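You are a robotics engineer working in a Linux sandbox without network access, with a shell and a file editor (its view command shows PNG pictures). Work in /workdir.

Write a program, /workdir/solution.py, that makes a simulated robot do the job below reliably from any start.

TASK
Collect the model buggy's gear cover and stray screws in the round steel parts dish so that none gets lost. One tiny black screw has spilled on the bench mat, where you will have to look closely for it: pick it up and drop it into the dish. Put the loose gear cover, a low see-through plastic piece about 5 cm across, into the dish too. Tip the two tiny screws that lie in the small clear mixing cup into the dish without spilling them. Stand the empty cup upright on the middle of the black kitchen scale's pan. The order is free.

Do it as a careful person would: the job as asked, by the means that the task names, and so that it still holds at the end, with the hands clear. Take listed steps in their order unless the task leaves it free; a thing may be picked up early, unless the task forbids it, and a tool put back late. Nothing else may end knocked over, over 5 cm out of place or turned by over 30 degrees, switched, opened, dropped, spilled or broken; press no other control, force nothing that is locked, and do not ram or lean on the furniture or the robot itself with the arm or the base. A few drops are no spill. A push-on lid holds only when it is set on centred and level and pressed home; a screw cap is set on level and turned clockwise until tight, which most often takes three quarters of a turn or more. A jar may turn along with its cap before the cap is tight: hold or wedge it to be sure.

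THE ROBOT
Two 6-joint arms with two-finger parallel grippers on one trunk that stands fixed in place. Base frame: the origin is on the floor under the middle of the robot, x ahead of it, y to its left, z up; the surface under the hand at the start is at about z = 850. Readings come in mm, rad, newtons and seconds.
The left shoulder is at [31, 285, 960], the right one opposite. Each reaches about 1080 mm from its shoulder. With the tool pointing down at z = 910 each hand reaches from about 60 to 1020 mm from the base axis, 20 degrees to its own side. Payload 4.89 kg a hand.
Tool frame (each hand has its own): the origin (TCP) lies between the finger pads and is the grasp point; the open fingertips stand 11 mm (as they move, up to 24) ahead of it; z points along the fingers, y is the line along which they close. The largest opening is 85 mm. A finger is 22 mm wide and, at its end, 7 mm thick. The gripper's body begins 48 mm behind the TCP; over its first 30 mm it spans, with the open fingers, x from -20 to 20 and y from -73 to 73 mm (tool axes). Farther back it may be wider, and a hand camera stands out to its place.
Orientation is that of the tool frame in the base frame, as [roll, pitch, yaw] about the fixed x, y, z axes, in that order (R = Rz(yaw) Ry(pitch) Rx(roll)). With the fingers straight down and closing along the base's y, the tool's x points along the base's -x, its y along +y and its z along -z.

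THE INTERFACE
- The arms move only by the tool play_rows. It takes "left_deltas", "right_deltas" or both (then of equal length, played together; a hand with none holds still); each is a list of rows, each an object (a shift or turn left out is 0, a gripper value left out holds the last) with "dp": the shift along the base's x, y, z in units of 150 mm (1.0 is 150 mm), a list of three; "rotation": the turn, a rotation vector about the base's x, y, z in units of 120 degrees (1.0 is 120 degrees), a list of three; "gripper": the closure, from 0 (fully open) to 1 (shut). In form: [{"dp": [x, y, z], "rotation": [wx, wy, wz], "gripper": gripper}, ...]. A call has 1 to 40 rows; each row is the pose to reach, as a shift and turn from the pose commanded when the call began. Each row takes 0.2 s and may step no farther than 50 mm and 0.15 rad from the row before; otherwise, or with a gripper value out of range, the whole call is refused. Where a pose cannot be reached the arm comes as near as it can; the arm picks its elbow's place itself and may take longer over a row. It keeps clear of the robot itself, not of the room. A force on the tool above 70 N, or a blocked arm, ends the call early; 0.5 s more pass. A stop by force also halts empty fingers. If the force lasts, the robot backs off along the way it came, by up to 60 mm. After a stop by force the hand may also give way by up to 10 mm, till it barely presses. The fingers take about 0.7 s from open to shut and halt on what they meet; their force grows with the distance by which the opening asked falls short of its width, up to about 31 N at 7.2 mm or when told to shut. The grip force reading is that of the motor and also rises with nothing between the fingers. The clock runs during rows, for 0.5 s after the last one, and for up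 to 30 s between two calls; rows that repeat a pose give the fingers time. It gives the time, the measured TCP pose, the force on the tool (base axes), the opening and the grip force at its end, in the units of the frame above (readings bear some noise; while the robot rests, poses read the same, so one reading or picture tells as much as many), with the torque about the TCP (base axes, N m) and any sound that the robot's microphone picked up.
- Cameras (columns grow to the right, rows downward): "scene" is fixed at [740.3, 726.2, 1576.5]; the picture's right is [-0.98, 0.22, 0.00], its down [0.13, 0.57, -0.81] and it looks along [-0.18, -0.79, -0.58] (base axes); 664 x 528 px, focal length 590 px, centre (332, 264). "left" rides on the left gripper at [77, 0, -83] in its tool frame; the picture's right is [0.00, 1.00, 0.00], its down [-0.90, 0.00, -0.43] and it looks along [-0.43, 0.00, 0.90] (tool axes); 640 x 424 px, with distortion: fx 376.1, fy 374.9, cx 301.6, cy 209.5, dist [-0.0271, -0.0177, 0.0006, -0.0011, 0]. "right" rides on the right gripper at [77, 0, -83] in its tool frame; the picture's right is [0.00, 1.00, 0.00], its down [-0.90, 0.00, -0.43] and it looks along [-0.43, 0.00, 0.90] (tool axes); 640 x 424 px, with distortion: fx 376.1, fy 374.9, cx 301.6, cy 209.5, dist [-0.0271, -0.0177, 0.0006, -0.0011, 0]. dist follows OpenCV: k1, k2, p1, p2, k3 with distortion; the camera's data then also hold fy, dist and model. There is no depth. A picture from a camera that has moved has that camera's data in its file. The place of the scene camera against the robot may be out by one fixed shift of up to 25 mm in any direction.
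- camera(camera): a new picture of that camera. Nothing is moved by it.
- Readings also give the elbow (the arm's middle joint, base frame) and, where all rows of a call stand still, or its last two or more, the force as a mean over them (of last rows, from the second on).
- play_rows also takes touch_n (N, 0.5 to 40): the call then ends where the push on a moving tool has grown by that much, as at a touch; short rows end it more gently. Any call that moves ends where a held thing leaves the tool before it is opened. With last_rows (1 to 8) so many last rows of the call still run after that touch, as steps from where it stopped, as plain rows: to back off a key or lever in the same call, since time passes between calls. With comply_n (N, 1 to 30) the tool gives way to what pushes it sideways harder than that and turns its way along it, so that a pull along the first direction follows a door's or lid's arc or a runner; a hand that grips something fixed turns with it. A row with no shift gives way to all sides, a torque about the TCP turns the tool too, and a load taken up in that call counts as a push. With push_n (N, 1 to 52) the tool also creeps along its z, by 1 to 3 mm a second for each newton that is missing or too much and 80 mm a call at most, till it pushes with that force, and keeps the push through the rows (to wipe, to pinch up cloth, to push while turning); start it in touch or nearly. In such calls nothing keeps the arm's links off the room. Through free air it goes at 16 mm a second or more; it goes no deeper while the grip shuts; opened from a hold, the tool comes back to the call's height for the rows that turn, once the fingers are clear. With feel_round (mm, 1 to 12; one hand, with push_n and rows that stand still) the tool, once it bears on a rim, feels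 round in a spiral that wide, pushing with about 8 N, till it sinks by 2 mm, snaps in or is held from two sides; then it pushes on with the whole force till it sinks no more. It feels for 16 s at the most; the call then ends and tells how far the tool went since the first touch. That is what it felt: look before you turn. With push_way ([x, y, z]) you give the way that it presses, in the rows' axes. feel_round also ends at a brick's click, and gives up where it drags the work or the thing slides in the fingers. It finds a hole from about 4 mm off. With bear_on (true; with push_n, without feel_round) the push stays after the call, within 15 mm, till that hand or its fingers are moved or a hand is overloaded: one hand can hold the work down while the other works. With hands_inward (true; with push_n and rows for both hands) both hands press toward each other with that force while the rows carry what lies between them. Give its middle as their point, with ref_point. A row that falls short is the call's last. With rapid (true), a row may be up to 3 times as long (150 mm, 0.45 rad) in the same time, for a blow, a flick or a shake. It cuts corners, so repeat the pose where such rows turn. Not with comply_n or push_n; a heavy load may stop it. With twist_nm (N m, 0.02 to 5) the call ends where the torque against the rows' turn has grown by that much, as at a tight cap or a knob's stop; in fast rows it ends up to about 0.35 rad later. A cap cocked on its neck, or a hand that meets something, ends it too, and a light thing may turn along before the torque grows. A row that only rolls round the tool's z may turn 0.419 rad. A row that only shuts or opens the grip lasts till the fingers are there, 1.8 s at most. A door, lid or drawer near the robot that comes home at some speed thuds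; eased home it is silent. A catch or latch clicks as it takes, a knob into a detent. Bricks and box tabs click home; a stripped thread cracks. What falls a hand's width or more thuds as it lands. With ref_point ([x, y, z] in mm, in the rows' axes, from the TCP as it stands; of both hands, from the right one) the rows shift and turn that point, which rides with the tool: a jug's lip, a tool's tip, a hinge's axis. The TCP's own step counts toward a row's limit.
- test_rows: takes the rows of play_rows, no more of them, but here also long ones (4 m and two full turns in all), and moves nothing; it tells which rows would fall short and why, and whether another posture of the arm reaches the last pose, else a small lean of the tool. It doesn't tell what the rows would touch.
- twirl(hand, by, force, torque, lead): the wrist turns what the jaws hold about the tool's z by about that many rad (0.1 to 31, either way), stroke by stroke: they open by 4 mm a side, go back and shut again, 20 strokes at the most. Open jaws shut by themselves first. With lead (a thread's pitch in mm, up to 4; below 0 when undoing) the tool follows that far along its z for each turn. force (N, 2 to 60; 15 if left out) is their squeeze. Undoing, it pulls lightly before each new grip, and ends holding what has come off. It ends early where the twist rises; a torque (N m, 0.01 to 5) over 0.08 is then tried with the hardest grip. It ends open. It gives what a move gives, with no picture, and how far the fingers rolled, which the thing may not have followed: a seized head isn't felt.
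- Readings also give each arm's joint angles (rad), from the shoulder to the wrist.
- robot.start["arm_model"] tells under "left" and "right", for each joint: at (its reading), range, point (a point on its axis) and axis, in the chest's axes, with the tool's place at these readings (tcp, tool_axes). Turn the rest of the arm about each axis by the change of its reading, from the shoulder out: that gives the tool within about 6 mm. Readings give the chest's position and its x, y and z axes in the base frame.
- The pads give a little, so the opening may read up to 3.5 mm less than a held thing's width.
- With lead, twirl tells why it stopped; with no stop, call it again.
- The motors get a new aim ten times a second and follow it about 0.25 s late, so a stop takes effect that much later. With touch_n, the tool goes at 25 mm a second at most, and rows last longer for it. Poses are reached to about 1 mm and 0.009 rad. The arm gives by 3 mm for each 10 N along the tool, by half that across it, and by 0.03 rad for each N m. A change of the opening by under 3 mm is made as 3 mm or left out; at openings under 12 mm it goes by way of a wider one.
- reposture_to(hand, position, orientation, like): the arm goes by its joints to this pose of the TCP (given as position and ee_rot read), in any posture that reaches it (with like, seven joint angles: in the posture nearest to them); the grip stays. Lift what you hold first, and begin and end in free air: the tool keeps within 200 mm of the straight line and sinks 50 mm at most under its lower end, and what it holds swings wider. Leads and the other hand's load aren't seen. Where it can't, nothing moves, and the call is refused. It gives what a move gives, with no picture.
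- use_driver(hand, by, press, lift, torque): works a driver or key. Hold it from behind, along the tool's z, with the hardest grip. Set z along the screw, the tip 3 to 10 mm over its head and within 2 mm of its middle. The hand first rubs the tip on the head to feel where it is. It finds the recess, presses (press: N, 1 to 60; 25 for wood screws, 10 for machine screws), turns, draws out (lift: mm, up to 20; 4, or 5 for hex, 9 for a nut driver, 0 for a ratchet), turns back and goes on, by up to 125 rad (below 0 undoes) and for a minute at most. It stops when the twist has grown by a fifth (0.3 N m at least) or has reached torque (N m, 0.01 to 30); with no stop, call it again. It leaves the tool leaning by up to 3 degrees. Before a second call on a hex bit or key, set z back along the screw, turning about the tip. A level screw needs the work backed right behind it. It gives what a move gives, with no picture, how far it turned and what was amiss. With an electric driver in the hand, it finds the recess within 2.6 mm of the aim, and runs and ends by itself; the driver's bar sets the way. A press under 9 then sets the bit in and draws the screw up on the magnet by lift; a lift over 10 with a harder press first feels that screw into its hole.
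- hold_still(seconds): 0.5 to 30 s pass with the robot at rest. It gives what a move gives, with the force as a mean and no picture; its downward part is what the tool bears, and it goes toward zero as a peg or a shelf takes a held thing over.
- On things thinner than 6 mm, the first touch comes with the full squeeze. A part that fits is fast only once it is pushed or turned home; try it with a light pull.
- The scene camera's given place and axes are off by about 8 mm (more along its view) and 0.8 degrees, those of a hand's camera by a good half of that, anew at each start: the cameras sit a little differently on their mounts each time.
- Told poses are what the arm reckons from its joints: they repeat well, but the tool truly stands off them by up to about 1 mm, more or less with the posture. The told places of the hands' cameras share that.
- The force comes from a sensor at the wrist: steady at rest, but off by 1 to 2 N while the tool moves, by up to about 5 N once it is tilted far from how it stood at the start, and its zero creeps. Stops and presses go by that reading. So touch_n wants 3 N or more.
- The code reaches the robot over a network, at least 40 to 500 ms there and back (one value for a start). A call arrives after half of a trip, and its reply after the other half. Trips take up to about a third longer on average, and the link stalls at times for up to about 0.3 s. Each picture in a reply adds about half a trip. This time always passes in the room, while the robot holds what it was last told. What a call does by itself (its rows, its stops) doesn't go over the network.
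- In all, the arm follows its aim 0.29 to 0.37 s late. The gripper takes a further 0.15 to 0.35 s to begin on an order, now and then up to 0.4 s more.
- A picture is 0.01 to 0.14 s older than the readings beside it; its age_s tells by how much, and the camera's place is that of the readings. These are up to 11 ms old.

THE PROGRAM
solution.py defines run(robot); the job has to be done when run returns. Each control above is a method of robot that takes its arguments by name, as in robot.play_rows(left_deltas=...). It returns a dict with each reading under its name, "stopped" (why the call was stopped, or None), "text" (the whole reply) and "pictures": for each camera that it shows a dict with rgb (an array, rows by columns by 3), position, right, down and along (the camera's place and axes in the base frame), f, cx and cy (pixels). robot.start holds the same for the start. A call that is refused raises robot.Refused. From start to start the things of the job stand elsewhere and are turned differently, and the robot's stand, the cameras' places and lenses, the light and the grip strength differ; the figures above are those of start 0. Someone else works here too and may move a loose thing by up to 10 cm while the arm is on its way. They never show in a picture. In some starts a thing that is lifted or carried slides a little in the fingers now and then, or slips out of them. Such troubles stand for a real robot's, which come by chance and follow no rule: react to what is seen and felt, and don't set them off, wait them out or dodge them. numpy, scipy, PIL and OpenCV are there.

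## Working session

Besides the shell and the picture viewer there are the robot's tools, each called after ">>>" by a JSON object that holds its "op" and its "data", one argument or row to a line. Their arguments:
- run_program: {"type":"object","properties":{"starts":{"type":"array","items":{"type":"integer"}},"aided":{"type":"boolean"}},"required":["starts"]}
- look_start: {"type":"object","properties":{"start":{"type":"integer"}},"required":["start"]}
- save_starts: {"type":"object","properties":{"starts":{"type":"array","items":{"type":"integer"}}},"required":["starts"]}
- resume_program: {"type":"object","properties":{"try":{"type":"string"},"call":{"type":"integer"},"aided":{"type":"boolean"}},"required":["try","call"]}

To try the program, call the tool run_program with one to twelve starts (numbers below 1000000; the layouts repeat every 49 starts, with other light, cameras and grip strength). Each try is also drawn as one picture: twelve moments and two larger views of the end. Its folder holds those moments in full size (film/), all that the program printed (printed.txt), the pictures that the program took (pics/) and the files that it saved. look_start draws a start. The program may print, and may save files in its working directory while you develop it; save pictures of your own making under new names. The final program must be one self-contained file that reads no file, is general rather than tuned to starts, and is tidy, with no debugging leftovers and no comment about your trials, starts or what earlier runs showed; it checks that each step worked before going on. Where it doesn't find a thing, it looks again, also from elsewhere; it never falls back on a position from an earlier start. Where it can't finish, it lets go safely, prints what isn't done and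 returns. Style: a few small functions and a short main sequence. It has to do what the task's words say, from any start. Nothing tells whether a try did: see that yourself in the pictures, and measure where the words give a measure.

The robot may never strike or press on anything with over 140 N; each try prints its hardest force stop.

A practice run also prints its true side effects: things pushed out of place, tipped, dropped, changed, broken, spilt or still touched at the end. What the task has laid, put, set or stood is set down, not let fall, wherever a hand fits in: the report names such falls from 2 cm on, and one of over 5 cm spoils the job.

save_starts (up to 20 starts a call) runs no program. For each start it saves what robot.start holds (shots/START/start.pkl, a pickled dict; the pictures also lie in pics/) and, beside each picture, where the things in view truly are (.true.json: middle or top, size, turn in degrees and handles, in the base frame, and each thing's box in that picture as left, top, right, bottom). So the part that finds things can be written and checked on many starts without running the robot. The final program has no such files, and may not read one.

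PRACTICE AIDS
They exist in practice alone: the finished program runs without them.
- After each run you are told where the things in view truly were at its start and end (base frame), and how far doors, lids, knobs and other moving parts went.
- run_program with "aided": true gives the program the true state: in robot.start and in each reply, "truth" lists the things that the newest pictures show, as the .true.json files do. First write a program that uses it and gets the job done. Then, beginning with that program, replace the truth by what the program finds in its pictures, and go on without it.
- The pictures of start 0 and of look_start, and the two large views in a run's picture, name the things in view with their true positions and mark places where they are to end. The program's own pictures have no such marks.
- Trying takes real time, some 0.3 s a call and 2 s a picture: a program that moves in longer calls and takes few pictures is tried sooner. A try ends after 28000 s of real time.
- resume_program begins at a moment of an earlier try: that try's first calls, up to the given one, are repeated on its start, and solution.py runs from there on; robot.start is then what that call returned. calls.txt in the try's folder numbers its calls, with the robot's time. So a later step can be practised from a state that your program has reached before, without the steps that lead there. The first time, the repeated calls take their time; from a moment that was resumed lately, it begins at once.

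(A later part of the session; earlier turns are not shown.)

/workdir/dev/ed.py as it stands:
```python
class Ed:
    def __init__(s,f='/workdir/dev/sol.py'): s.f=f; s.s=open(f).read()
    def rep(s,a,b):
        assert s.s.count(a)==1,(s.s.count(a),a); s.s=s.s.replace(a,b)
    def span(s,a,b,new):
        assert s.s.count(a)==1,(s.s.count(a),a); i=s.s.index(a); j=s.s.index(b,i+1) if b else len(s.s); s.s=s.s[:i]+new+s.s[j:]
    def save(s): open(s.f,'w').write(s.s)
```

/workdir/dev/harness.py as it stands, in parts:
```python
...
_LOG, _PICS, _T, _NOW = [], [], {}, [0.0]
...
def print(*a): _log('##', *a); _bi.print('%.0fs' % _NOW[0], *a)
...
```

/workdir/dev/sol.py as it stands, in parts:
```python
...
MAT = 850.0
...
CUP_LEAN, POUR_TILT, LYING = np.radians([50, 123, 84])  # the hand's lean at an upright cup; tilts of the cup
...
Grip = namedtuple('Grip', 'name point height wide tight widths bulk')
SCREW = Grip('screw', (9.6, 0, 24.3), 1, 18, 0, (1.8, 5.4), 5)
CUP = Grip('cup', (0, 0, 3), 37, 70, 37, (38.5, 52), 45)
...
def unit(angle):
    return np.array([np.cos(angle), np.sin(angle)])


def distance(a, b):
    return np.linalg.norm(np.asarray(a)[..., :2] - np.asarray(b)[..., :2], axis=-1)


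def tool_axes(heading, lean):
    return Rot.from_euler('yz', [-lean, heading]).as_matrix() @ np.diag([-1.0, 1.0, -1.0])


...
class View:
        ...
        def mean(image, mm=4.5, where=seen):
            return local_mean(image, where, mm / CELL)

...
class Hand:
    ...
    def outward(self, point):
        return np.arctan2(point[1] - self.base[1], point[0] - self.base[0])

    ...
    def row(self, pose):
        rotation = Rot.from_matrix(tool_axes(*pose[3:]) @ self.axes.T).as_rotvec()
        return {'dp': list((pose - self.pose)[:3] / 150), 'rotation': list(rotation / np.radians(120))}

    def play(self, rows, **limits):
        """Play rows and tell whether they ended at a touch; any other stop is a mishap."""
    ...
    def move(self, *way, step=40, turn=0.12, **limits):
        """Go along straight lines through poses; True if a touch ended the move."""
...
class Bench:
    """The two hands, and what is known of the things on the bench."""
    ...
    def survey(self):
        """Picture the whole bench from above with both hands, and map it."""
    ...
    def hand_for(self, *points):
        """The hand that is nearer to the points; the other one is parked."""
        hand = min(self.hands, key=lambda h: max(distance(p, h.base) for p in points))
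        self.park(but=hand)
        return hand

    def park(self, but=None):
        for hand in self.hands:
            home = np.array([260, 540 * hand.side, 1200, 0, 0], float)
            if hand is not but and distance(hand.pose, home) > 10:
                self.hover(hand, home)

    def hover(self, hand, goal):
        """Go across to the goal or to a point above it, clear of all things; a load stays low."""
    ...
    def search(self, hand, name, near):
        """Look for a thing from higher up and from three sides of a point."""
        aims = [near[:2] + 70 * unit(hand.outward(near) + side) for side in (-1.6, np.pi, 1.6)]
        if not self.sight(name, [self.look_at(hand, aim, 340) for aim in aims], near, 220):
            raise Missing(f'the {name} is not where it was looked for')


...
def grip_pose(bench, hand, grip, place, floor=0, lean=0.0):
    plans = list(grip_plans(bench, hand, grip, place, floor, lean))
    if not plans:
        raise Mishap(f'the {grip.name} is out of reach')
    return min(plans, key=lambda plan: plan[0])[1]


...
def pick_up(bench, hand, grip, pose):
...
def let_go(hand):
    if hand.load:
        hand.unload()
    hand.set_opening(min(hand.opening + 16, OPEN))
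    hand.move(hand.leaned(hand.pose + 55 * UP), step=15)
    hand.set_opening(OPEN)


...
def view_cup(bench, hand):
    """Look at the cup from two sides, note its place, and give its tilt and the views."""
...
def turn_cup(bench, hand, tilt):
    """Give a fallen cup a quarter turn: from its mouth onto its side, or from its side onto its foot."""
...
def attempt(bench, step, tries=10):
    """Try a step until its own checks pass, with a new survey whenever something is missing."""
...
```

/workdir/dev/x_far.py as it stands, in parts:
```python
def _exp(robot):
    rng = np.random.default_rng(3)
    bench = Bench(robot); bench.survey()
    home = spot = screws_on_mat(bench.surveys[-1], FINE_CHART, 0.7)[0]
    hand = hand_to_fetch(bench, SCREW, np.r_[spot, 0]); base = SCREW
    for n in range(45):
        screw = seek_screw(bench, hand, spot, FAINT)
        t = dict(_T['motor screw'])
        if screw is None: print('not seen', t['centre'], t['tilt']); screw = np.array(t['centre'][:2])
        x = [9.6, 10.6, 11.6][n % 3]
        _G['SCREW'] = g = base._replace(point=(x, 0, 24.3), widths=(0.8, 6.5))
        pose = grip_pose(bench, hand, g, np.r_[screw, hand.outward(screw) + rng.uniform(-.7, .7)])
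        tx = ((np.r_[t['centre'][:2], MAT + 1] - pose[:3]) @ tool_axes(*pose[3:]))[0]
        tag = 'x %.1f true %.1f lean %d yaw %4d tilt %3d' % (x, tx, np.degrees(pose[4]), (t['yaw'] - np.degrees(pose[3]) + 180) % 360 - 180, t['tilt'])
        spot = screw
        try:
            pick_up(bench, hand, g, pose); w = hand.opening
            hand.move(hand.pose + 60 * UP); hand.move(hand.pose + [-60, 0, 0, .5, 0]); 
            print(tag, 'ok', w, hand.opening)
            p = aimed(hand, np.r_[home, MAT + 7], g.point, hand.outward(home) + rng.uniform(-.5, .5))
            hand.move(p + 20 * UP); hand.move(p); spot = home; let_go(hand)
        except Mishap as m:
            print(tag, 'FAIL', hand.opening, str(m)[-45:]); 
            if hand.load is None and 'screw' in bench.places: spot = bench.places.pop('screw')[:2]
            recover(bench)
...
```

>>> {"op": "run_program", "data": {
  "starts": [52,106],
  "aided": true
}}

```text
start 52: the program ran to its end; ended at 1395 s after 812 calls; force stops 0; side effects: none; picture: runs/019_start52/film.png
truly, at the start (base frame, mm): steel parts dish middle [570.0, -195.0, 871.0], turned -74.0 degrees; clear gear cover middle [785.0, 60.0, 858.0], turned -132.0 degrees; mixing cup middle [692.0, 32.0, 878.0], turned 54.0 degrees; kitchen scale pan top [608.0, 240.0, 868.0], turned -90.0 degrees; kitchen scale tare button middle [504.0, 185.0, 869.0], slid to -0.0 (shut 0.0, open 2.0); kitchen scale middle [590.0, 240.0, 859.0], turned -90.0 degrees
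truly, at the end (base frame, mm): motor screw middle [916.0, 5.0, 853.0], turned 95.0 degrees; steel parts dish middle [570.0, -195.0, 871.0], turned -74.0 degrees; clear gear cover middle [785.0, 60.0, 858.0], turned -132.0 degrees; mixing cup middle [692.0, 32.0, 878.0], turned 54.0 degrees; kitchen scale pan top [608.0, 240.0, 868.0], turned -90.0 degrees; pinion gear middle [892.0, 44.0, 854.0], turned 110.0 degrees; body clip middle [970.0, -10.0, 850.0], turned 165.0 degrees; cross wrench middle [868.0, -29.0, 855.0], turned -105.0 degrees; body clip middle [985.0, -4.0, 850.0], turned 169.0 degrees; antenna tube middle [907.0, 111.0, 852.0], turned -111.0 degrees; spiked rear wheel middle [967.0, 155.0, 880.0], turned 0.0 degrees; brushed motor middle [840.0, -170.0, 866.0], turned -90.0 degrees; ribbed front wheel middle [790.0, 150.0, 877.0], turned 0.0 degrees; run-in stand switch middle [941.0, -198.0, 880.0], slid to 0.0 (shut 0.0, open 8.0); drag link middle [829.0, 207.0, 879.0], slid to -0.0 (shut -6.0, open 6.0); battery strap middle [895.0, 229.0, 885.0], turned to -0.0 degrees (shut 0.0, open 115.0)
truly, parts that move: kitchen scale tare button slides from 0 (shut) to 2 (open) mm: -0 at the start, -0 to -0 on the way, -0 at the end; steering knuckle turns from -25 (shut) to 25 (open) degrees: -0 at the start, -0 to -0 on the way, -0 at the end; front suspension arm turns from -2 (shut) to 11 (open) degrees: -0.1 at the start, -0.1 to -0.1 on the way, -0.1 at the end; tie rod slides from -7 (shut) to 7 (open) mm: -0 at the start, -0 to -0 on the way, -0 at the end; servo tester switch slides from 0 (shut) to 8 (open) mm: 0 at the start, 0 to 0 on the way, 0 at the end; servo tester knob turns from -70 (shut) to 70 (open) degrees: -0 at the start, -0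 to -0 on the way, -0 at the end; steering bellcrank turns from -25 (shut) to 25 (open) degrees: -0 at the start, -0 to -0 on the way, -0 at the end; front suspension arm turns from -2 (shut) to 11 (open) degrees: -0.1 at the start, -0.1 to -0.1 on the way, -0.1 at the end
  -60 tilt  74 ok 4.8 4.8
652s x 9.6 true 10.2 lean 18 yaw   48 tilt  74 FAIL 0.0 the fingers have no sound hold of the screw
683s x 10.6 true 11.4 lean 19 yaw  156 tilt  74 ok 4.8 4.8
712s x 11.6 true 12.7 lean 14 yaw  154 tilt  74 FAIL 0.0 the fingers have no sound hold of the screw
743s x 9.6 true 9.5 lean 14 yaw -125 tilt  74 ok 4.8 4.8
771s x 10.6 true 12.1 lean 16 yaw -134 tilt  74 FAIL 0.0 the fingers have no sound hold of the screw
796s x 11.6 true 12.2 lean 16 yaw  168 tilt  74 FAIL 0.0 the fingers have no sound hold of the screw
821s x 9.6 true 9.9 lean 14 yaw  137 tilt  74 FAIL 0.0 l; the commanded pose is now the measured one
852s x 10.6 true 10.2 lean 13 yaw  -65 tilt  74 ok 4.4 4.4
880s x 11.6 true 11.7 lean 14 yaw  -67 tilt  74 FAIL 0.0 the fingers have no sound hold of the screw
888s not seen [930.0, 20.0, 852.0] 74
902s x 9.6 true 9.6 lean 16 yaw   32 tilt  74 FAIL 0.0 the fingers have no sound hold of the screw
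932s x 10.6 true 11.6 lean 14 yaw -103 tilt  74 ok 5.1 5.1
959s x 11.6 true 13.4 lean 17 yaw  109 tilt  74 FAIL 0.0 the fingers have no sound hold of the screw
984s x 9.6 true 10.6 lean 17 yaw  147 tilt  74 FAIL 0.0 the fingers have no sound hold of the screw
1016s x 10.6 true 12.2 lean 18 yaw  -27 tilt  74 ok 4.4 4.4
1044s x 11.6 true 12.5 lean 17 yaw  -44 tilt  74 FAIL 0.0 the fingers have no sound hold of the screw
1057s not seen [901.0, 12.0, 852.0] 74
1076s x 9.6 true 9.3 lean 11 yaw  -35 tilt  74 ok 4.8 4.8
1105s x 10.6 true 11.7 lean 14 yaw    4 tilt  74 FAIL 0.0 the fingers have no sound hold of the screw
1113s not seen [845.0, 2.0, 852.0] 74
1133s x 11.6 true 0.0 lean 0 yaw  102 tilt  74 ok 5.1 5.1
1164s x 9.6 true 10.8 lean 17 yaw   73 tilt  74 FAIL 0.0 the screw slipped out of the fingers
1190s x 10.6 true 12.7 lean 22 yaw  109 tilt  74 FAIL 0.0 the fingers have no sound hold of the screw
1199s not seen [867.0, -82.0, 852.0] 74
1217s x 11.6 true 11.6 lean 14 yaw   77 tilt  74 ok 2.5 2.5
1250s x 9.6 true 9.8 lean 14 yaw   62 tilt  74 ok 4.8 4.8
1278s x 10.6 true 13.1 lean 13 yaw   80 tilt 180 FAIL 0.0 the fingers have no sound hold of the screw
1304s x 11.6 true 12.0 lean 14 yaw   97 tilt 180 FAIL 0.0 the fingers have no sound hold of the screw
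1335s x 9.6 true 10.7 lean 12 yaw   74 tilt 180 ok 2.5 2.5
1362s x 10.6 true 11.0 lean 16 yaw   72 tilt 180 FAIL 0.0 the fingers have no sound hold of the screw
1389s x 11.6 true 13.2 lean 14 yaw  113 tilt 180 FAIL 0.0 the fingers have no sound hold of the screw
end 1395s 108 pics

start 106: the program ran to its end; ended at 1575 s after 793 calls; force stops 0; side effects: cross wrench was pushed out of place; picture: runs/019_start106/film.png
truly, at the start (base frame, mm): steel parts dish middle [646.0, -195.0, 871.0], turned -172.0 degrees; clear gear cover middle [1002.0, 22.0, 858.0], turned 53.0 degrees; mixing cup middle [691.0, 35.0, 878.0], turned -95.0 degrees; kitchen scale pan top [608.0, 190.0, 868.0], turned -90.0 degrees; kitchen scale tare button middle [504.0, 135.0, 869.0], slid to -0.0 (shut 0.0, open 2.0)
truly, at the end (base frame, mm): motor screw middle [864.0, -58.0, 852.0], turned -96.0 degrees; steel parts dish middle [646.0, -195.0, 871.0], turned -172.0 degrees; clear gear cover middle [1002.0, 22.0, 858.0], turned 53.0 degrees; mixing cup middle [691.0, 35.0, 878.0], turned -95.0 degrees; kitchen scale pan top [608.0, 190.0, 868.0], turned -90.0 degrees; cross wrench middle [859.0, -85.0, 854.0], turned -46.0 degrees; pinion gear middle [892.0, -6.0, 854.0], turned 110.0 degrees; body clip middle [970.0, -60.0, 850.0], turned 165.0 degrees; body clip middle [985.0, -54.0, 850.0], turned 169.0 degrees; antenna tube middle [907.0, 62.0, 852.0], turned -111.0 degrees; brushed motor middle [840.0, -220.0, 866.0], turned -90.0 degrees; ribbed front wheel middle [790.0, 100.0, 877.0], turned 0.0 degrees; steering knuckle middle [790.0, 110.0, 877.0], turned to -0.0 degrees (shut -25.0, open 25.0); spiked rear wheel middle [967.0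, 105.0, 880.0], turned 0.0 degrees; tie rod middle [805.0, 132.0, 877.0], slid to -0.0 (shut -7.0, open 7.0); front suspension arm middle [788.0, 137.0, 875.0], turned to -0.1 degrees (shut -2.0, open 11.0)
truly, parts that move: kitchen scale tare button slides from 0 (shut) to 2 (open) mm: -0 at the start, -0 to -0 on the way, -0 at the end; servo tester switch slides from 0 (shut) to 8 (open) mm: 0 at the start, 0 to 0 on the way, 0 at the end; servo tester knob turns from -70 (shut) to 70 (open) degrees: -0 at the start, -0 to -0 on the way, -0 at the end; front suspension arm turns from -2 (shut) to 11 (open) degrees: -0.1 at the start, -0.1 to -0.1 on the way, -0.1 at the end; tie rod slides from -7 (shut) to 7 (open) mm: -0 at the start, -0 to -0 on the way, -0 at the end; steering rack slides from -7 (shut) to 7 (open) mm: -0 at the start, -0 to -0 on the way, -0 at the end; steering bellcrank turns from -25 (shut) to 25 (open) degrees: -0 at the start, -0 to -0 on the way, -0 at the end; front suspension arm turns from -2 (shut) to 11 (open) degrees: -0.1 at the start, -0.1 to -0.1 on the way, -0.1 at the end
 fingers have no sound hold of the screw
729s not seen [886.0, -68.0, 852.0] 74
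743s x 10.6 true 4.3 lean 2 yaw  -81 tilt  74 FAIL 7.1 the fingers have no sound hold of the screw
772s x 11.6 true 6.5 lean 3 yaw  -26 tilt  74 FAIL 0.0 the fingers have no sound hold of the screw
810s x 9.6 true 6.6 lean 3 yaw   -1 tilt  74 ok 5.2 5.2
846s x 10.6 true 11.0 lean 14 yaw  -74 tilt  74 FAIL 0.0 the screw slipped out of the fingers
883s x 11.6 true 10.4 lean 14 yaw   -7 tilt  74 ok 4.4 4.4
917s x 9.6 true 10.1 lean 12 yaw   55 tilt  74 FAIL 0.0 the fingers have no sound hold of the screw
952s x 10.6 true 10.9 lean 12 yaw   60 tilt  74 FAIL 0.0 the screw slipped out of the fingers
986s x 11.6 true 11.6 lean 16 yaw   71 tilt  74 ok 5.2 5.2
1024s x 9.6 true 8.3 lean 11 yaw   86 tilt  74 ok 4.8 1.7
1065s x 10.6 true 8.5 lean 12 yaw   41 tilt  74 ok 4.8 4.8
1105s x 11.6 true 11.1 lean 11 yaw -112 tilt 180 ok 2.3 2.3
1143s x 9.6 true 7.7 lean 11 yaw  -74 tilt  74 ok 4.8 4.8
1181s x 10.6 true 8.7 lean 12 yaw  109 tilt  74 ok 5.2 5.2
1221s x 11.6 true 10.1 lean 11 yaw  -91 tilt  74 ok 5.2 5.2
1261s x 9.6 true 8.7 lean 11 yaw  -76 tilt  74 ok 5.2 5.2
1300s x 10.6 true 8.0 lean 9 yaw  -88 tilt  74 ok 4.4 4.4
1333s x 11.6 true 9.8 lean 12 yaw -118 tilt  74 FAIL 0.0 the fingers have no sound hold of the screw
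1361s x 9.6 true 8.6 lean 5 yaw -131 tilt  74 FAIL 0.0 the fingers have no sound hold of the screw
1398s x 10.6 true 9.0 lean 5 yaw -121 tilt  74 FAIL 0.0 the screw slipped out of the fingers
1408s not seen [871.0, -71.0, 852.0] 74
1422s x 11.6 true 0.0 lean 0 yaw   27 tilt  74 FAIL 0.0 the fingers have no sound hold of the screw
1431s not seen [867.0, -61.0, 852.0] 74
1445s x 9.6 true 0.0 lean 0 yaw -136 tilt  74 FAIL 0.0 the fingers have no sound hold of the screw
1455s not seen [864.0, -58.0, 852.0] 74
1469s x 10.6 true 0.0 lean 0 yaw -160 tilt  74 FAIL 0.0 the fingers have no sound hold of the screw
1480s not seen [864.0, -58.0, 852.0] 74
1494s x 11.6 true 0.0 lean 0 yaw -160 tilt  74 FAIL 0.0 the fingers have no sound hold of the screw
1503s not seen [864.0, -58.0, 852.0] 74
1518s x 9.6 true 0.0 lean 0 yaw -160 tilt  74 FAIL 0.0 the fingers have no sound hold of the screw
1529s not seen [864.0, -58.0, 852.0] 74
1543s x 10.6 true 0.0 lean 0 yaw -160 tilt  74 FAIL 0.0 the fingers have no sound hold of the screw
1554s not seen [864.0, -58.0, 852.0] 74
1568s x 11.6 true 0.0 lean 0 yaw -160 tilt  74 FAIL 0.0 the fingers have no sound hold of the screw
end 1575s 102 pics
```

```bash
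cd /workdir; python3 - <<'E'
import re,numpy as np
R=[]
for s in (52,106):
    for l in open(f'runs/019_start{s}/log.txt'):
        m=re.search(r'x (\S+) true (\S+) lean (\d+) yaw\s+(\S+) tilt\s+(\d+) (ok|FAIL) (\S+) (.*)',l)
        if m: R.append((s,float(m[1]),float(m[2]),int(m[3]),int(m[4]),int(m[5]),m[6]=='ok',float(m[7]),m[8][-12:]))
R=[r for r in R if r[3]>=9]
for x in (9.6,10.6,11.6):
    for s in (52,106):
        q=[r for r in R if r[1]==x and r[0]==s]; print(x,s,sum(r[6] for r in q),len(q),'true-x %.1f sd %.1f'%(np.mean([r[2]-x for r in q]),np.std([r[2]-x for r in q])))
for a in np.arange(7,14):
    q=[r for r in R if a<=r[2]<a+1]; print(a,sum(r[6] for r in q),len(q),[(r[3],r[8][-7:]) for r in q if not r[6]])
E
grep -E "not seen|FAIL" runs/019_start52/log.txt | cut -c1-110 | grep -B1 "not seen"; grep -E "not seen|FAIL" runs/019_start106/log.txt | cut -c1-110 | grep -B1 "not seen" | head -12
```

```text
9.6 52 7 14 true-x 0.7 sd 0.8
9.6 106 7 9 true-x -1.1 sd 0.7
10.6 52 6 14 true-x 1.4 sd 0.8
10.6 106 6 10 true-x -1.1 sd 1.1
11.6 52 3 12 true-x 0.8 sd 0.6
11.6 106 5 10 true-x -0.5 sd 0.8
7 1 1 []
8 9 10 [(10, 'e screw')]
9 5 9 [(14, 'red one'), (16, 'e screw'), (12, 'red one'), (12, 'e screw')]
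10 8 16 [(14, 'fingers'), (14, 'e screw'), (18, 'e screw'), (17, 'e screw'), (17, 'fingers'), (11, 'e screw'), (12, 'e screw'), (12, 'fingers')]
11 7 15 [(13, 'e screw'), (14, 'e screw'), (14, 'e screw'), (16, 'e screw'), (12, 'e screw'), (10, 'fingers'), (12, 'e screw'), (14, 'fingers')]
12 4 13 [(20, 'e screw'), (16, 'e screw'), (14, 'e screw'), (16, 'e screw'), (16, 'e screw'), (17, 'e screw'), (22, 'e screw'), (14, 'e screw'), (14, 'e screw')]
13 0 5 [(16, 'e screw'), (17, 'e screw'), (17, 'e screw'), (13, 'e screw'), (14, 'e screw')]
 290.8 p38 ## x 9.6 true 9.3 lean 8 yaw   48 tilt  74 FAIL 0.0 the screw slipped out of the fingers
 300.4 p39 ## not seen [834.0, -11.0, 852.0] 74
 330.2 p40 ## not seen [935.0, -4.0, 853.0] 180
--
 595.3 p56 ## x 10.6 true 12.0 lean 16 yaw -163 tilt  74 FAIL 0.0 the fingers have no sound hold of the screw
 604.7 p57 ## not seen [741.0, -7.0, 852.0] 74
--
 879.5 p75 ## x 11.6 true 11.7 lean 14 yaw  -67 tilt  74 FAIL 0.0 the fingers have no sound hold of the screw
 888.3 p76 ## not seen [930.0, 20.0, 852.0] 74
--
1044.1 p86 ## x 11.6 true 12.5 lean 17 yaw  -44 tilt  74 FAIL 0.0 the fingers have no sound hold of the screw
1057.1 p88 ## not seen [901.0, 12.0, 852.0] 74
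1104.6 p90 ## x 10.6 true 11.7 lean 14 yaw    4 tilt  74 FAIL 0.0 the fingers have no sound hold of the screw
1113.4 p91 ## not seen [845.0, 2.0, 852.0] 74
--
1190.4 p95 ## x 10.6 true 12.7 lean 22 yaw  109 tilt  74 FAIL 0.0 the fingers have no sound hold of the screw
1199.3 p96 ## not seen [867.0, -82.0, 852.0] 74
 625.8 p54 ## x 11.6 true 11.8 lean 12 yaw  153 tilt  74 FAIL 0.0 the fingers have no sound hold of the screw
 636.3 p55 ## not seen [886.0, -76.0, 852.0] 74
 649.4 p55 ## x 9.6 true 0.0 lean 1 yaw  -44 tilt  74 FAIL 0.0 the fingers have no sound hold of the screw
 659.7 p56 ## not seen [886.0, -76.0, 852.0] 74
 672.5 p56 ## x 10.6 true 4.3 lean 2 yaw  -64 tilt  74 FAIL 0.0 the fingers have no sound hold of the screw
 682.6 p57 ## not seen [886.0, -76.0, 852.0] 74
 695.4 p57 ## x 11.6 true 5.3 lean 2 yaw  -64 tilt  74 FAIL 0.0 the fingers have no sound hold of the screw
 705.8 p58 ## not seen [886.0, -73.0, 852.0] 74
 718.8 p58 ## x 9.6 true 3.3 lean 2 yaw  -53 tilt  74 FAIL 0.0 the fingers have no sound hold of the screw
 729.2 p59 ## not seen [886.0, -68.0, 852.0] 74
--
1398.1 p95 ## x 10.6 true 9.0 lean 5 yaw -121 tilt  74 FAIL 0.0 the screw slipped out of the fingers
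```

```bash
cd /workdir/dev; sed -i 's/x = \[9.6, 10.6, 11.6\]\[n % 3\]/x = [5.5, 7, 8.5][n % 3]/; s/range(45)/range(48)/' x_far.py; sed -i "s/print(tag, 'ok'/_log(tag, 'ok'/; s/print(tag, 'FAIL'/_log(tag, 'FAIL'/; s/print('not seen'/_log('not seen'/" x_far.py; cd /workdir; cat dev/sol.py dev/harness.py dev/x_far.py > solution.py
```

```text
(no output)
```

>>> {"op": "run_program", "data": {
  "starts": [52,150],
  "aided": true
}}

```text
start 52: the program ran to its end; ended at 1498 s after 874 calls; force stops 0; side effects: none; picture: runs/020_start52/film.png
truly, at the start (base frame, mm): steel parts dish middle [570.0, -195.0, 871.0], turned -74.0 degrees; clear gear cover middle [785.0, 60.0, 858.0], turned -132.0 degrees; mixing cup middle [692.0, 32.0, 878.0], turned 54.0 degrees; kitchen scale pan top [608.0, 240.0, 868.0], turned -90.0 degrees; kitchen scale tare button middle [504.0, 185.0, 869.0], slid to -0.0 (shut 0.0, open 2.0); kitchen scale middle [590.0, 240.0, 859.0], turned -90.0 degrees
truly, at the end (base frame, mm): motor screw middle [928.0, 12.0, 852.0], turned -178.0 degrees; steel parts dish middle [570.0, -195.0, 871.0], turned -74.0 degrees; clear gear cover middle [785.0, 60.0, 858.0], turned -132.0 degrees; mixing cup middle [692.0, 32.0, 878.0], turned 54.0 degrees; kitchen scale pan top [608.0, 240.0, 868.0], turned -90.0 degrees; pinion gear middle [892.0, 44.0, 854.0], turned 110.0 degrees; body clip middle [970.0, -10.0, 850.0], turned 165.0 degrees; cross wrench middle [865.0, -29.0, 854.0], turned -104.0 degrees; body clip middle [985.0, -4.0, 850.0], turned 169.0 degrees; antenna tube middle [907.0, 111.0, 852.0], turned -111.0 degrees; spiked rear wheel middle [967.0, 155.0, 880.0], turned 0.0 degrees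; brushed motor middle [840.0, -170.0, 866.0], turned -90.0 degrees; ribbed front wheel middle [790.0, 150.0, 877.0], turned 0.0 degrees; run-in stand switch middle [941.0, -198.0, 880.0], slid to 0.0 (shut 0.0, open 8.0); drag link middle [829.0, 207.0, 879.0], slid to -0.0 (shut -6.0, open 6.0); battery strap middle [895.0, 229.0, 885.0], turned to -0.0 degrees (shut 0.0, open 115.0)
truly, parts that move: kitchen scale tare button slides from 0 (shut) to 2 (open) mm: -0 at the start, -0 to -0 on the way, -0 at the end; steering knuckle turns from -25 (shut) to 25 (open) degrees: -0 at the start, -0 to -0 on the way, -0 at the end; front suspension arm turns from -2 (shut) to 11 (open) degrees: -0.1 at the start, -0.1 to -0.1 on the way, -0.1 at the end; tie rod slides from -7 (shut) to 7 (open) mm: -0 at the start, -0 to -0 on the way, -0 at the end; servo tester switch slides from 0 (shut) to 8 (open) mm: 0 at the start, 0 to 0 on the way, 0 at the end; servo tester knob turns from -70 (shut) to 70 (open) degrees: -0 at the start, -0 to -0 on the way, -0 at the end; steering bellcrank turns from -25 (shut) to 25 (open) degrees: -0 at the start, -0 to -0 on the way, -0 at the end; front suspension arm turns from -2 (shut) to 11 (open) degrees: -0.1 at the start, -0.1 to -0.1 on the way, -0.1 at the end
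end 1498s 118 pics

start 150: the program ran to its end; ended at 1517 s after 855 calls; force stops 0; side effects: none; picture: runs/020_start150/film.png
truly, at the start (base frame, mm): steel parts dish middle [570.0, -195.0, 871.0], turned -74.0 degrees; clear gear cover middle [785.0, 60.0, 858.0], turned -132.0 degrees; mixing cup middle [692.0, 32.0, 878.0], turned 54.0 degrees; kitchen scale pan top [608.0, 240.0, 868.0], turned -90.0 degrees; kitchen scale tare button middle [504.0, 185.0, 869.0], slid to -0.0 (shut 0.0, open 2.0); kitchen scale middle [590.0, 240.0, 859.0], turned -90.0 degrees; front suspension arm middle [788.0, 187.0, 875.0], turned to -0.1 degrees (shut -2.0, open 11.0); front suspension arm middle [786.0, 264.0, 875.0], turned to -0.1 degrees (shut -2.0, open 11.0); steering knuckle middle [790.0, 159.0, 877.0], turned to -0.0 degrees (shut -25.0, open 25.0); ribbed front wheel middle [790.0, 150.0, 877.0], turned 0.0 degrees; steering knuckle middle [788.0, 291.0, 877.0], turned to -0.0 degrees (shut -25.0, open 25.0); ribbed front wheel middle [788.0, 298.0, 877.0], turned -3.0 degrees; tie rod middle [805.0, 182.0, 877.0], slid to -0.0 (shut -7.0, open 7.0); steering rack middle [803.0, 226.0, 870.0], slid to -0.0 (shut -7.0, open 7.0); steering bellcrank middle [815.0, 216.0, 872.0], turned to -0.0 degrees (shut -25.0, open 25.0); drag link middle [829.0, 207.0, 879.0], slid to -0.0 (shut -6.0, open 6.0)
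truly, at the end (base frame, mm): motor screw middle [929.0, -8.0, 852.0], turned -106.0 degrees; steel parts dish middle [570.0, -195.0, 871.0], turned -74.0 degrees; clear gear cover middle [785.0, 60.0, 858.0], turned -132.0 degrees; mixing cup middle [692.0, 32.0, 878.0], turned 54.0 degrees; kitchen scale pan top [608.0, 240.0, 868.0], turned -90.0 degrees; body clip middle [970.0, -10.0, 850.0], turned 165.0 degrees; body clip middle [985.0, -4.0, 850.0], turned 169.0 degrees; cross wrench middle [865.0, -29.0, 854.0], turned -104.0 degrees; pinion gear middle [892.0, 44.0, 854.0], turned 110.0 degrees; antenna tube middle [907.0, 111.0, 852.0], turned -111.0 degrees; spiked rear wheel middle [967.0, 155.0, 880.0], turned 0.0 degrees; brushed motor middle [840.0, -170.0, 866.0], turned -90.0 degrees; run-in stand switch middle [941.0, -198.0, 880.0], slid to 0.0 (shut 0.0, open 8.0); ribbed front wheel middle [790.0, 150.0, 877.0], turned 0.0 degrees; steering knuckle middle [790.0, 159.0, 877.0], turned to -0.0 degrees (shut -25.0, open 25.0); tie rod middle [805.0, 182.0, 877.0], slid to -0.0 (shut -7.0, open 7.0)
truly, parts that move: kitchen scale tare button slides from 0 (shut) to 2 (open) mm: -0 at the start, -0 to -0 on the way, -0 at the end; front suspension arm turns from -2 (shut) to 11 (open) degrees: -0.1 at the start, -0.1 to -0.1 on the way, -0.1 at the end; front suspension arm turns from -2 (shut) to 11 (open) degrees: -0.1 at the start, -0.1 to -0.1 on the way, -0.1 at the end; steering knuckle turns from -25 (shut) to 25 (open) degrees: -0 at the start, -0 to -0 on the way, -0 at the end; steering knuckle turns from -25 (shut) to 25 (open) degrees: -0 at the start, -0 to -0 on the way, -0 at the end; tie rod slides from -7 (shut) to 7 (open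) mm: -0 at the start, -0 to -0 on the way, -0 at the end; steering rack slides from -7 (shut) to 7 (open) mm: -0 at the start, -0 to -0 on the way, -0 at the end; steering bellcrank turns from -25 (shut) to 25 (open) degrees: -0 at the start, -0 to -0 on the way, -0 at the end
end 1517s 120 pics
```

```bash
cd /workdir; cat > dev/far_sum.py <<'E'
import re,numpy as np,glob,sys
R=[]
for f in [f for p in sys.argv[1:] for f in sorted(glob.glob(f'/workdir/runs/{p}_*/log.txt'))]:
    L=[l for l in open(f) if re.search(' true \S+ lean|not seen',l)]
    for l,nx in zip(L,L[1:]+['']):
        m=re.search(r'x (\S+) true (\S+) lean (\d+) yaw\s+(\S+) tilt\s+(\d+) (ok|FAIL) (\S+) (.*)',l)
        if m: R.append((f[14:26],float(m[1]),float(m[2]),int(m[3]),int(m[4]),int(m[5]),m[6]=='ok',float(m[7]),('slip' if 'slipped' in l else 'pop' if 'measured' in l else m[7])+'*'*('not seen' in nx)))
R=[r for r in R if r[3]>=9]
for x,s in sorted({(r[1],r[0]) for r in R}):
    q=[r for r in R if r[1]==x and r[0]==s]; print(x,s,sum(r[6] for r in q),len(q),'true-x %.1f sd %.1f'%(np.mean([r[2]-x for r in q]),np.std([r[2]-x for r in q])))
for a in np.arange(2,14):
    q=[r for r in R if a<=r[2]<a+1]; print(a,sum(r[6] for r in q),len(q),' '.join(f'{r[3]}:{r[8]}' for r in q if not r[6]),'| ok widths',sorted(r[7] for r in q if r[6])[:4])
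E
python3 dev/far_sum.py 020 2>/dev/null
```

```text
5.5 020_start150 2 16 true-x 0.3 sd 0.6
5.5 020_start52/ 4 16 true-x 0.6 sd 0.8
7.0 020_start150 5 16 true-x 0.3 sd 0.7
7.0 020_start52/ 6 17 true-x 0.8 sd 1.0
8.5 020_start150 5 16 true-x 0.3 sd 0.7
8.5 020_start52/ 8 17 true-x 0.3 sd 0.4
2 0 0  | ok widths []
3 0 0  | ok widths []
4 0 3 13:0.0 13:0.0 14:0.0 | ok widths []
5 3 12 13:0.0 14:0.0 13:0.0 14:0.0 14:0.0 13:0.0 11:0.0 20:0.0 13:0.0 | ok widths [2.4, 2.5, 2.5]
6 3 24 18:0.0 17:0.0 16:0.0 19:0.0 18:0.0 18:0.0 18:0.0 18:0.0 16:0.0 13:0.8 13:0.0 16:0.0 14:0.0 16:0.0 16:0.0 16:0.0 18:0.8 13:0.0 20:0.0 14:0.0 17:0.0 | ok widths [1.6, 2.4, 2.5]
7 8 15 14:0.0 14:0.0 16:0.0 17:0.0 13:0.0 17:0.0 17:0.0 | ok widths [1.5, 1.6, 2.4, 2.5]
8 10 28 13:0.0 18:0.0 19:0.0 19:0.0 21:0.0 24:0.0 16:slip 14:0.0 17:0.0 14:0.0 16:0.0 17:slip* 14:0.0 16:0.0 18:slip* 18:0.0 16:0.0 17:0.0 | ok widths [1.5, 1.6, 1.6, 2.5]
9 6 16 17:0.0 17:0.0 18:0.0 18:0.0 14:0.0 16:0.0 17:0.0 18:0.0 13:pop 13:slip | ok widths [1.6, 2.5, 4.4, 4.8]
10 0 0  | ok widths []
11 0 0  | ok widths []
12 0 0  | ok widths []
13 0 0  | ok widths []
```

```bash
cd /workdir; python3 - <<'E' 2>/dev/null
import re,numpy as np,glob,collections
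R=[]
for f in glob.glob('runs/019*/log.txt')+glob.glob('runs/020*/log.txt'):
    w=None
    for l in open(f):
        m=re.search(r'grip 0 (\S+)',l)
        if m: w=float(m[1])
        m=re.search(r'x (\S+) true (\S+) lean (\d+) yaw\s+(\S+) tilt\s+(\d+) (ok|FAIL)',l)
        if m: R.append((float(m[2]),int(m[3]),int(m[4]),int(m[5]),m[6]=='ok',w,'slipped' in l)); w=None
print('by width'); 
for lo,hi in ((0.5,1.3),(1.3,1.9),(1.9,3),(3,4.6),(4.6,5.4),(5.4,8)):
    q=[r for r in R if r[5] is not None and lo<=r[5]<hi]; print(lo,hi,'ok',sum(r[4] for r in q),'slip',sum(r[6] for r in q),'of',len(q))
for lo,hi in ((8,12),(13,13),(14,15),(16,17),(18,25)):
    print('lean',lo,hi,[ '%s: %d/%d'%(a,sum(r[4] for r in q),len(q)) for a in ((4,6),(6,7.5),(7.5,9),(9,10.5),(10.5,12),(12,14)) for q in [[r for r in R if lo<=r[1]<=hi and a[0]<=r[0]<a[1]]]])
for y in range(-180,180,30):
    q=[r for r in R if y<=r[2]<y+30 and r[3]==74 and r[1]>9 and 6.5<r[0]<11.5]; print(y,sum(r[4] for r in q),len(q),sorted(r[5] for r in q if r[4]))
q=[r for r in R if r[3]==180]; print('on head',[(r[0],r[4]) for r in q])
E
```

```text
by width
0.5 1.3 ok 0 slip 1 of 3
1.3 1.9 ok 10 slip 0 of 10
1.9 3 ok 17 slip 1 of 18
3 4.6 ok 12 slip 1 of 13
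4.6 5.4 ok 25 slip 3 of 28
5.4 8 ok 4 slip 3 of 8
lean 8 12 ['(4, 6): 0/1', '(6, 7.5): 2/2', '(7.5, 9): 10/11', '(9, 10.5): 5/9', '(10.5, 12): 4/10', '(12, 14): 0/0']
lean 13 13 ['(4, 6): 2/8', '(6, 7.5): 3/7', '(7.5, 9): 2/3', '(9, 10.5): 2/4', '(10.5, 12): 0/1', '(12, 14): 0/1']
lean 14 15 ['(4, 6): 0/4', '(6, 7.5): 2/6', '(7.5, 9): 5/8', '(9, 10.5): 4/7', '(10.5, 12): 2/6', '(12, 14): 1/5']
lean 16 17 ['(4, 6): 1/1', '(6, 7.5): 0/9', '(7.5, 9): 4/14', '(9, 10.5): 2/7', '(10.5, 12): 2/5', '(12, 14): 1/8']
lean 18 25 ['(4, 6): 0/1', '(6, 7.5): 0/8', '(7.5, 9): 1/8', '(9, 10.5): 3/7', '(10.5, 12): 2/2', '(12, 14): 2/4']
-180 2 8 [1.6, 1.6]
-150 3 8 [1.6, 4.8, 5.2]
-120 1 5 [5.2]
-90 7 9 [1.5, 4.4, 4.4, 4.8, 4.8, 5.2, 5.2]
-60 1 4 [4.8]
-30 5 5 [2.4, 4.4, 5.2, 6.1, 6.1]
0 6 9 [1.7, 4.4, 4.4, 4.4, 5.2, 5.2]
30 2 10 [4.8, 6.1]
60 2 11 [4.8, 4.8]
90 4 11 [1.6, 4.8, 4.8, 5.2]
120 1 7 [4.8]
150 3 7 [1.5, 1.7, 4.8]
on head [(13.0, False), (11.6, True), (13.1, False), (12.0, False), (10.7, True), (11.0, False), (13.2, False), (11.1, True), (8.5, False), (5.9, True), (6.7, True), (5.2, False), (8.1, True), (8.5, True), (5.9, True), (7.0, True), (8.5, True), (5.0, True), (7.0, True), (8.5, True), (6.1, True), (9.3, True), (7.1, True)]
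```

```bash
cd /workdir/dev; cat > x_reach.py <<'E'

def _exp(robot):
    bench = Bench(robot); bench.park()
    def span(hand, pose):
        z = tool_axes(*pose[3:])[:, 2]; wrist = pose[:3] - 242 * z; radius = max(distance(wrist, hand.base), 128)
        tilt = np.arctan2(z[:2] @ unit(hand.outward(wrist) + hand.side * np.arcsin(127 / radius)), -z[2])
        return np.hypot(np.sqrt(radius ** 2 - 127 ** 2) - 100 * np.cos(tilt), wrist[2] - 960 - 100 * np.sin(tilt))
    for hand in bench.hands:
        h = hand.outward([923, 0]); out = []
        P = lambda r, z: np.r_[hand.base + r * unit(h), z, h, 0.18]
        hand.move(P(700, 1100)); hand.move(P(880, 1000)); hand.move(P(930, 930))
        for r in range(936, 962, 2):
            p = P(r, 930); t0 = _NOW[0]
            try: hand.play([hand.row(p)] * 3)
            except Mishap as m: out.append(str(m))
            out.append('%.1f:%.1f/%.1f(%.1fs)' % (span(hand, p), np.linalg.norm((hand.pose - p)[:3]), np.degrees(hand.pose[4] - p[4]), _NOW[0] - t0))
        print(hand.name, *out); hand.move(P(880, 1000)); hand.move(P(700, 1150)); bench.park()
_run = _exp
E
cd /workdir; cat dev/sol.py dev/harness.py dev/x_reach.py > solution.py
```

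```text
(no output)
```

>>> {"op": "run_program", "data": {
  "starts": [3,7],
  "aided": true
}}

```text
start 3: the program ran to its end; ended at 78 s after 40 calls; force stops 0; side effects: none; picture: runs/021_start3/film.png
truly, at the start (base frame, mm): steel parts dish middle [570.0, -195.0, 871.0], turned -74.0 degrees; clear gear cover middle [785.0, 60.0, 858.0], turned -132.0 degrees; mixing cup middle [692.0, 32.0, 878.0], turned 54.0 degrees; kitchen scale pan top [608.0, 240.0, 868.0], turned -90.0 degrees; kitchen scale tare button middle [504.0, 185.0, 869.0], slid to -0.0 (shut 0.0, open 2.0); kitchen scale middle [590.0, 240.0, 859.0], turned -90.0 degrees; battery pack middle [760.0, -260.0, 858.0], turned -102.0 degrees; battery pack middle [765.0, -330.0, 858.0], turned -10.0 degrees
truly, at the end (base frame, mm): steel parts dish middle [570.0, -195.0, 871.0], turned -74.0 degrees; clear gear cover middle [785.0, 60.0, 858.0], turned -132.0 degrees; mixing cup middle [692.0, 32.0, 878.0], turned 54.0 degrees; kitchen scale pan top [608.0, 240.0, 868.0], turned -90.0 degrees
truly, parts that move: kitchen scale tare button slides from 0 (shut) to 2 (open) mm: -0 at the start, -0 to -0 on the way, -0 at the end; front suspension arm turns from -2 (shut) to 11 (open) degrees: -0.1 at the start, -0.1 to -0.1 on the way, -0.1 at the end; drag link slides from -6 (shut) to 6 (open) mm: -0 at the start, -0 to -0 on the way, -0 at the end; steering bellcrank turns from -25 (shut) to 25 (open) degrees: -0 at the start, -0 to -0 on the way, -0 at the end; front suspension arm turns from -2 (shut) to 11 (open) degrees: -0.1 at the start, -0.1 to -0.1 on the way, -0.1 at the end; steering bellcrank turns from -25 (shut) to 25 (open)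 degrees: -0 at the start, -0 to -0 on the way, -0 at the end; servo horn turns from -30 (shut) to 30 (open) degrees: -0 at the start, -0 to -0 on the way, -0 at the end; battery strap turns from 0 (shut) to 115 (open) degrees: -0 at the start, -0 to -0 on the way, -0 at the end
32s left 807.9:0.9/0.2(1.5s) 809.9:0.7/-0.2(1.4s) 811.9:0.6/0.2(1.5s) 813.8:0.4/0.2(1.4s) 815.8:0.4/-0.1(1.5s) 817.7:0.4/-0.1(1.4s) 819.7:0.9/0.3(1.6s) 821.7:2.9/0.3(1.1s) 823.6:4.9/0.3(1.0s) 825.6:6.5/0.3(1.1s) 827.6:7.9/0.6(1.1s) 829.5:9.8/0.6(1.1s) 831.5:10.0/0.8(1.0s)
68s right 807.9:0.6/0.0(1.4s) 809.9:0.3/0.1(1.5s) 811.9:0.5/0.1(1.4s) 813.8:0.6/0.1(1.5s) 815.8:0.7/0.1(1.4s) 817.7:0.2/-0.1(2.4s) 819.7:2.2/-0.1(1.1s) 821.7:2.5/0.3(1.6s) 823.6:4.5/0.3(1.2s) 825.6:6.1/0.4(1.2s) 827.6:7.7/0.5(1.2s) 829.5:8.8/0.6(1.1s) 831.5:10.9/0.6(1.0s)
end 78s 0 pics

start 7: the program ran to its end; ended at 86 s after 40 calls; force stops 0; side effects: none; picture: runs/021_start7/film.png
truly, at the start (base frame, mm): steel parts dish middle [525.0, -194.0, 871.0], turned -41.0 degrees; clear gear cover middle [956.0, -9.0, 858.0], turned -30.0 degrees; mixing cup middle [569.0, 6.0, 878.0], turned -29.0 degrees; kitchen scale pan top [558.0, 190.0, 868.0], turned -90.0 degrees; kitchen scale tare button middle [454.0, 135.0, 869.0], slid to -0.0 (shut 0.0, open 2.0)
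truly, at the end (base frame, mm): steel parts dish middle [525.0, -194.0, 871.0], turned -41.0 degrees; clear gear cover middle [956.0, -9.0, 858.0], turned -30.0 degrees; mixing cup middle [569.0, 6.0, 878.0], turned -29.0 degrees; kitchen scale pan top [558.0, 190.0, 868.0], turned -90.0 degrees
truly, parts that move: kitchen scale tare button slides from 0 (shut) to 2 (open) mm: -0 at the start, -0 to -0 on the way, -0 at the end; front suspension arm turns from -2 (shut) to 11 (open) degrees: -0.1 at the start, -0.1 to -0.1 on the way, -0.1 at the end; drag link slides from -6 (shut) to 6 (open) mm: -0 at the start, -0 to -0 on the way, -0 at the end; steering bellcrank turns from -25 (shut) to 25 (open) degrees: -0 at the start, -0 to -0 on the way, -0 at the end; front suspension arm turns from -2 (shut) to 11 (open) degrees: -0.1 at the start, -0.1 to -0.1 on the way, -0.1 at the end; servo horn turns from -30 (shut) to 30 (open) degrees: -0 at the start, -0 to -0 on the way, -0 at the end; steering knuckle turns from -25 (shut) to 25 (open) degrees: -0 at the start, -0 to -0 on the way, -0 at the end; battery strap turns from 0 (shut) to 115 (open) degrees: -0 at the start, -0 to -0 on the way, -0 at the end
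37s left 807.9:0.6/-0.1(1.7s) 809.9:0.7/0.1(1.7s) 811.9:0.6/-0.1(1.7s) 813.8:0.7/-0.1(1.7s) 815.8:0.4/0.4(1.6s) 817.7:0.6/-0.1(1.7s) 819.7:1.2/0.2(1.9s) 821.7:3.1/0.2(1.3s) 823.6:4.5/0.3(1.2s) 825.6:6.5/0.3(1.3s) 827.6:7.2/0.6(1.4s) 829.5:9.1/0.6(1.2s) 831.5:10.3/0.8(1.3s)
76s right 807.9:0.5/0.0(1.7s) 809.9:0.5/0.0(1.6s) 811.9:0.6/0.0(1.7s) 813.8:0.6/0.0(1.7s) 815.8:0.5/0.0(1.7s) 817.7:0.8/0.0(1.8s) 819.7:1.0/0.2(1.9s) 821.7:2.9/0.2(1.3s) 823.6:4.9/0.2(1.3s) 825.6:6.1/0.4(1.3s) 827.6:7.4/0.5(1.2s) 829.5:9.4/0.5(1.3s) 831.5:10.8/0.6(1.2s)
end 86s 0 pics
```

```bash
cd /workdir/dev; cat > e9.py <<'E'
from ed import Ed
e=Ed()
e.rep("100 * np.sin(tilt)) < 806","100 * np.sin(tilt)) < 813")
e.rep("        lean += 0.02\n","        lean += 0.01\n")
e.rep("Grip('screw', (9.6, 0, 24.3), 1, 18, 0, (1.8, 5.4), 5)","Grip('screw', (9, 0, 24.3), 1, 18, 0, (1.3, 5.4), 5)")
e.rep("np.clip(0.3 / max(np.sin(pose[4]), 1e-3) - 1.2, 0, grip.point[0])","np.clip(0.55 / max(np.sin(pose[4]), 1e-3) - 2, 0, grip.point[0])")
e.rep("60 * pose[4] + 4 * abs(turn)","(200 if grip is SCREW else 60) * pose[4] + 4 * abs(turn)")
e.save()
E
python3 e9.py
sed -i 's/x = \[5.5, 7, 8.5\]\[n % 3\]/x = 9/; s/range(48)/range(30)/; s/, widths=(0.8, 6.5))/)/' x_far.py
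cat >> x_far.py <<'E'
def _exp2(robot):
    if robot.start['left_position'][0] and abs(_T['steel parts dish']['centre'][0] - 570) < 5: return _exp(robot)
    bench = Bench(robot); bench.survey(); home = bench.places['cup'].copy()
    attempt(bench, empty_cup); hand = bench.hand_for(bench.places['dish'])
    for k in range(2):
        spot, floor = (bench.places['cup'].copy(), 18) if k else (home, 0)
        pick_up(bench, hand, CUP, grip_pose(bench, hand, CUP, bench.places['cup'], bench.floor('cup'), CUP_LEAN))
        pose = np.r_[spot[:2], MAT + floor + 38, hand.outward(spot) + hand.side * 0.6, CUP_LEAN - LYING]
        above = np.r_[pose[:2], pose[2] + 60, pose[3], CUP_LEAN]
        bench.hover(hand, above); hand.move(above); hand.move(np.r_[above[:4], pose[4]]); hand.move(pose, step=3, touch_n=3); let_go(hand)
        tilt = view_cup(bench, hand)[0]; bench.places['cup'][2] += np.pi; turn_cup(bench, hand, tilt)
        attempt(bench, empty_cup); t = _T['mixing cup']; print('after', k, t['centre'], t['tilt'])
_run = _exp2
E
cd /workdir; cat dev/sol.py dev/harness.py dev/x_far.py > solution.py
```

```text
(no output)
```

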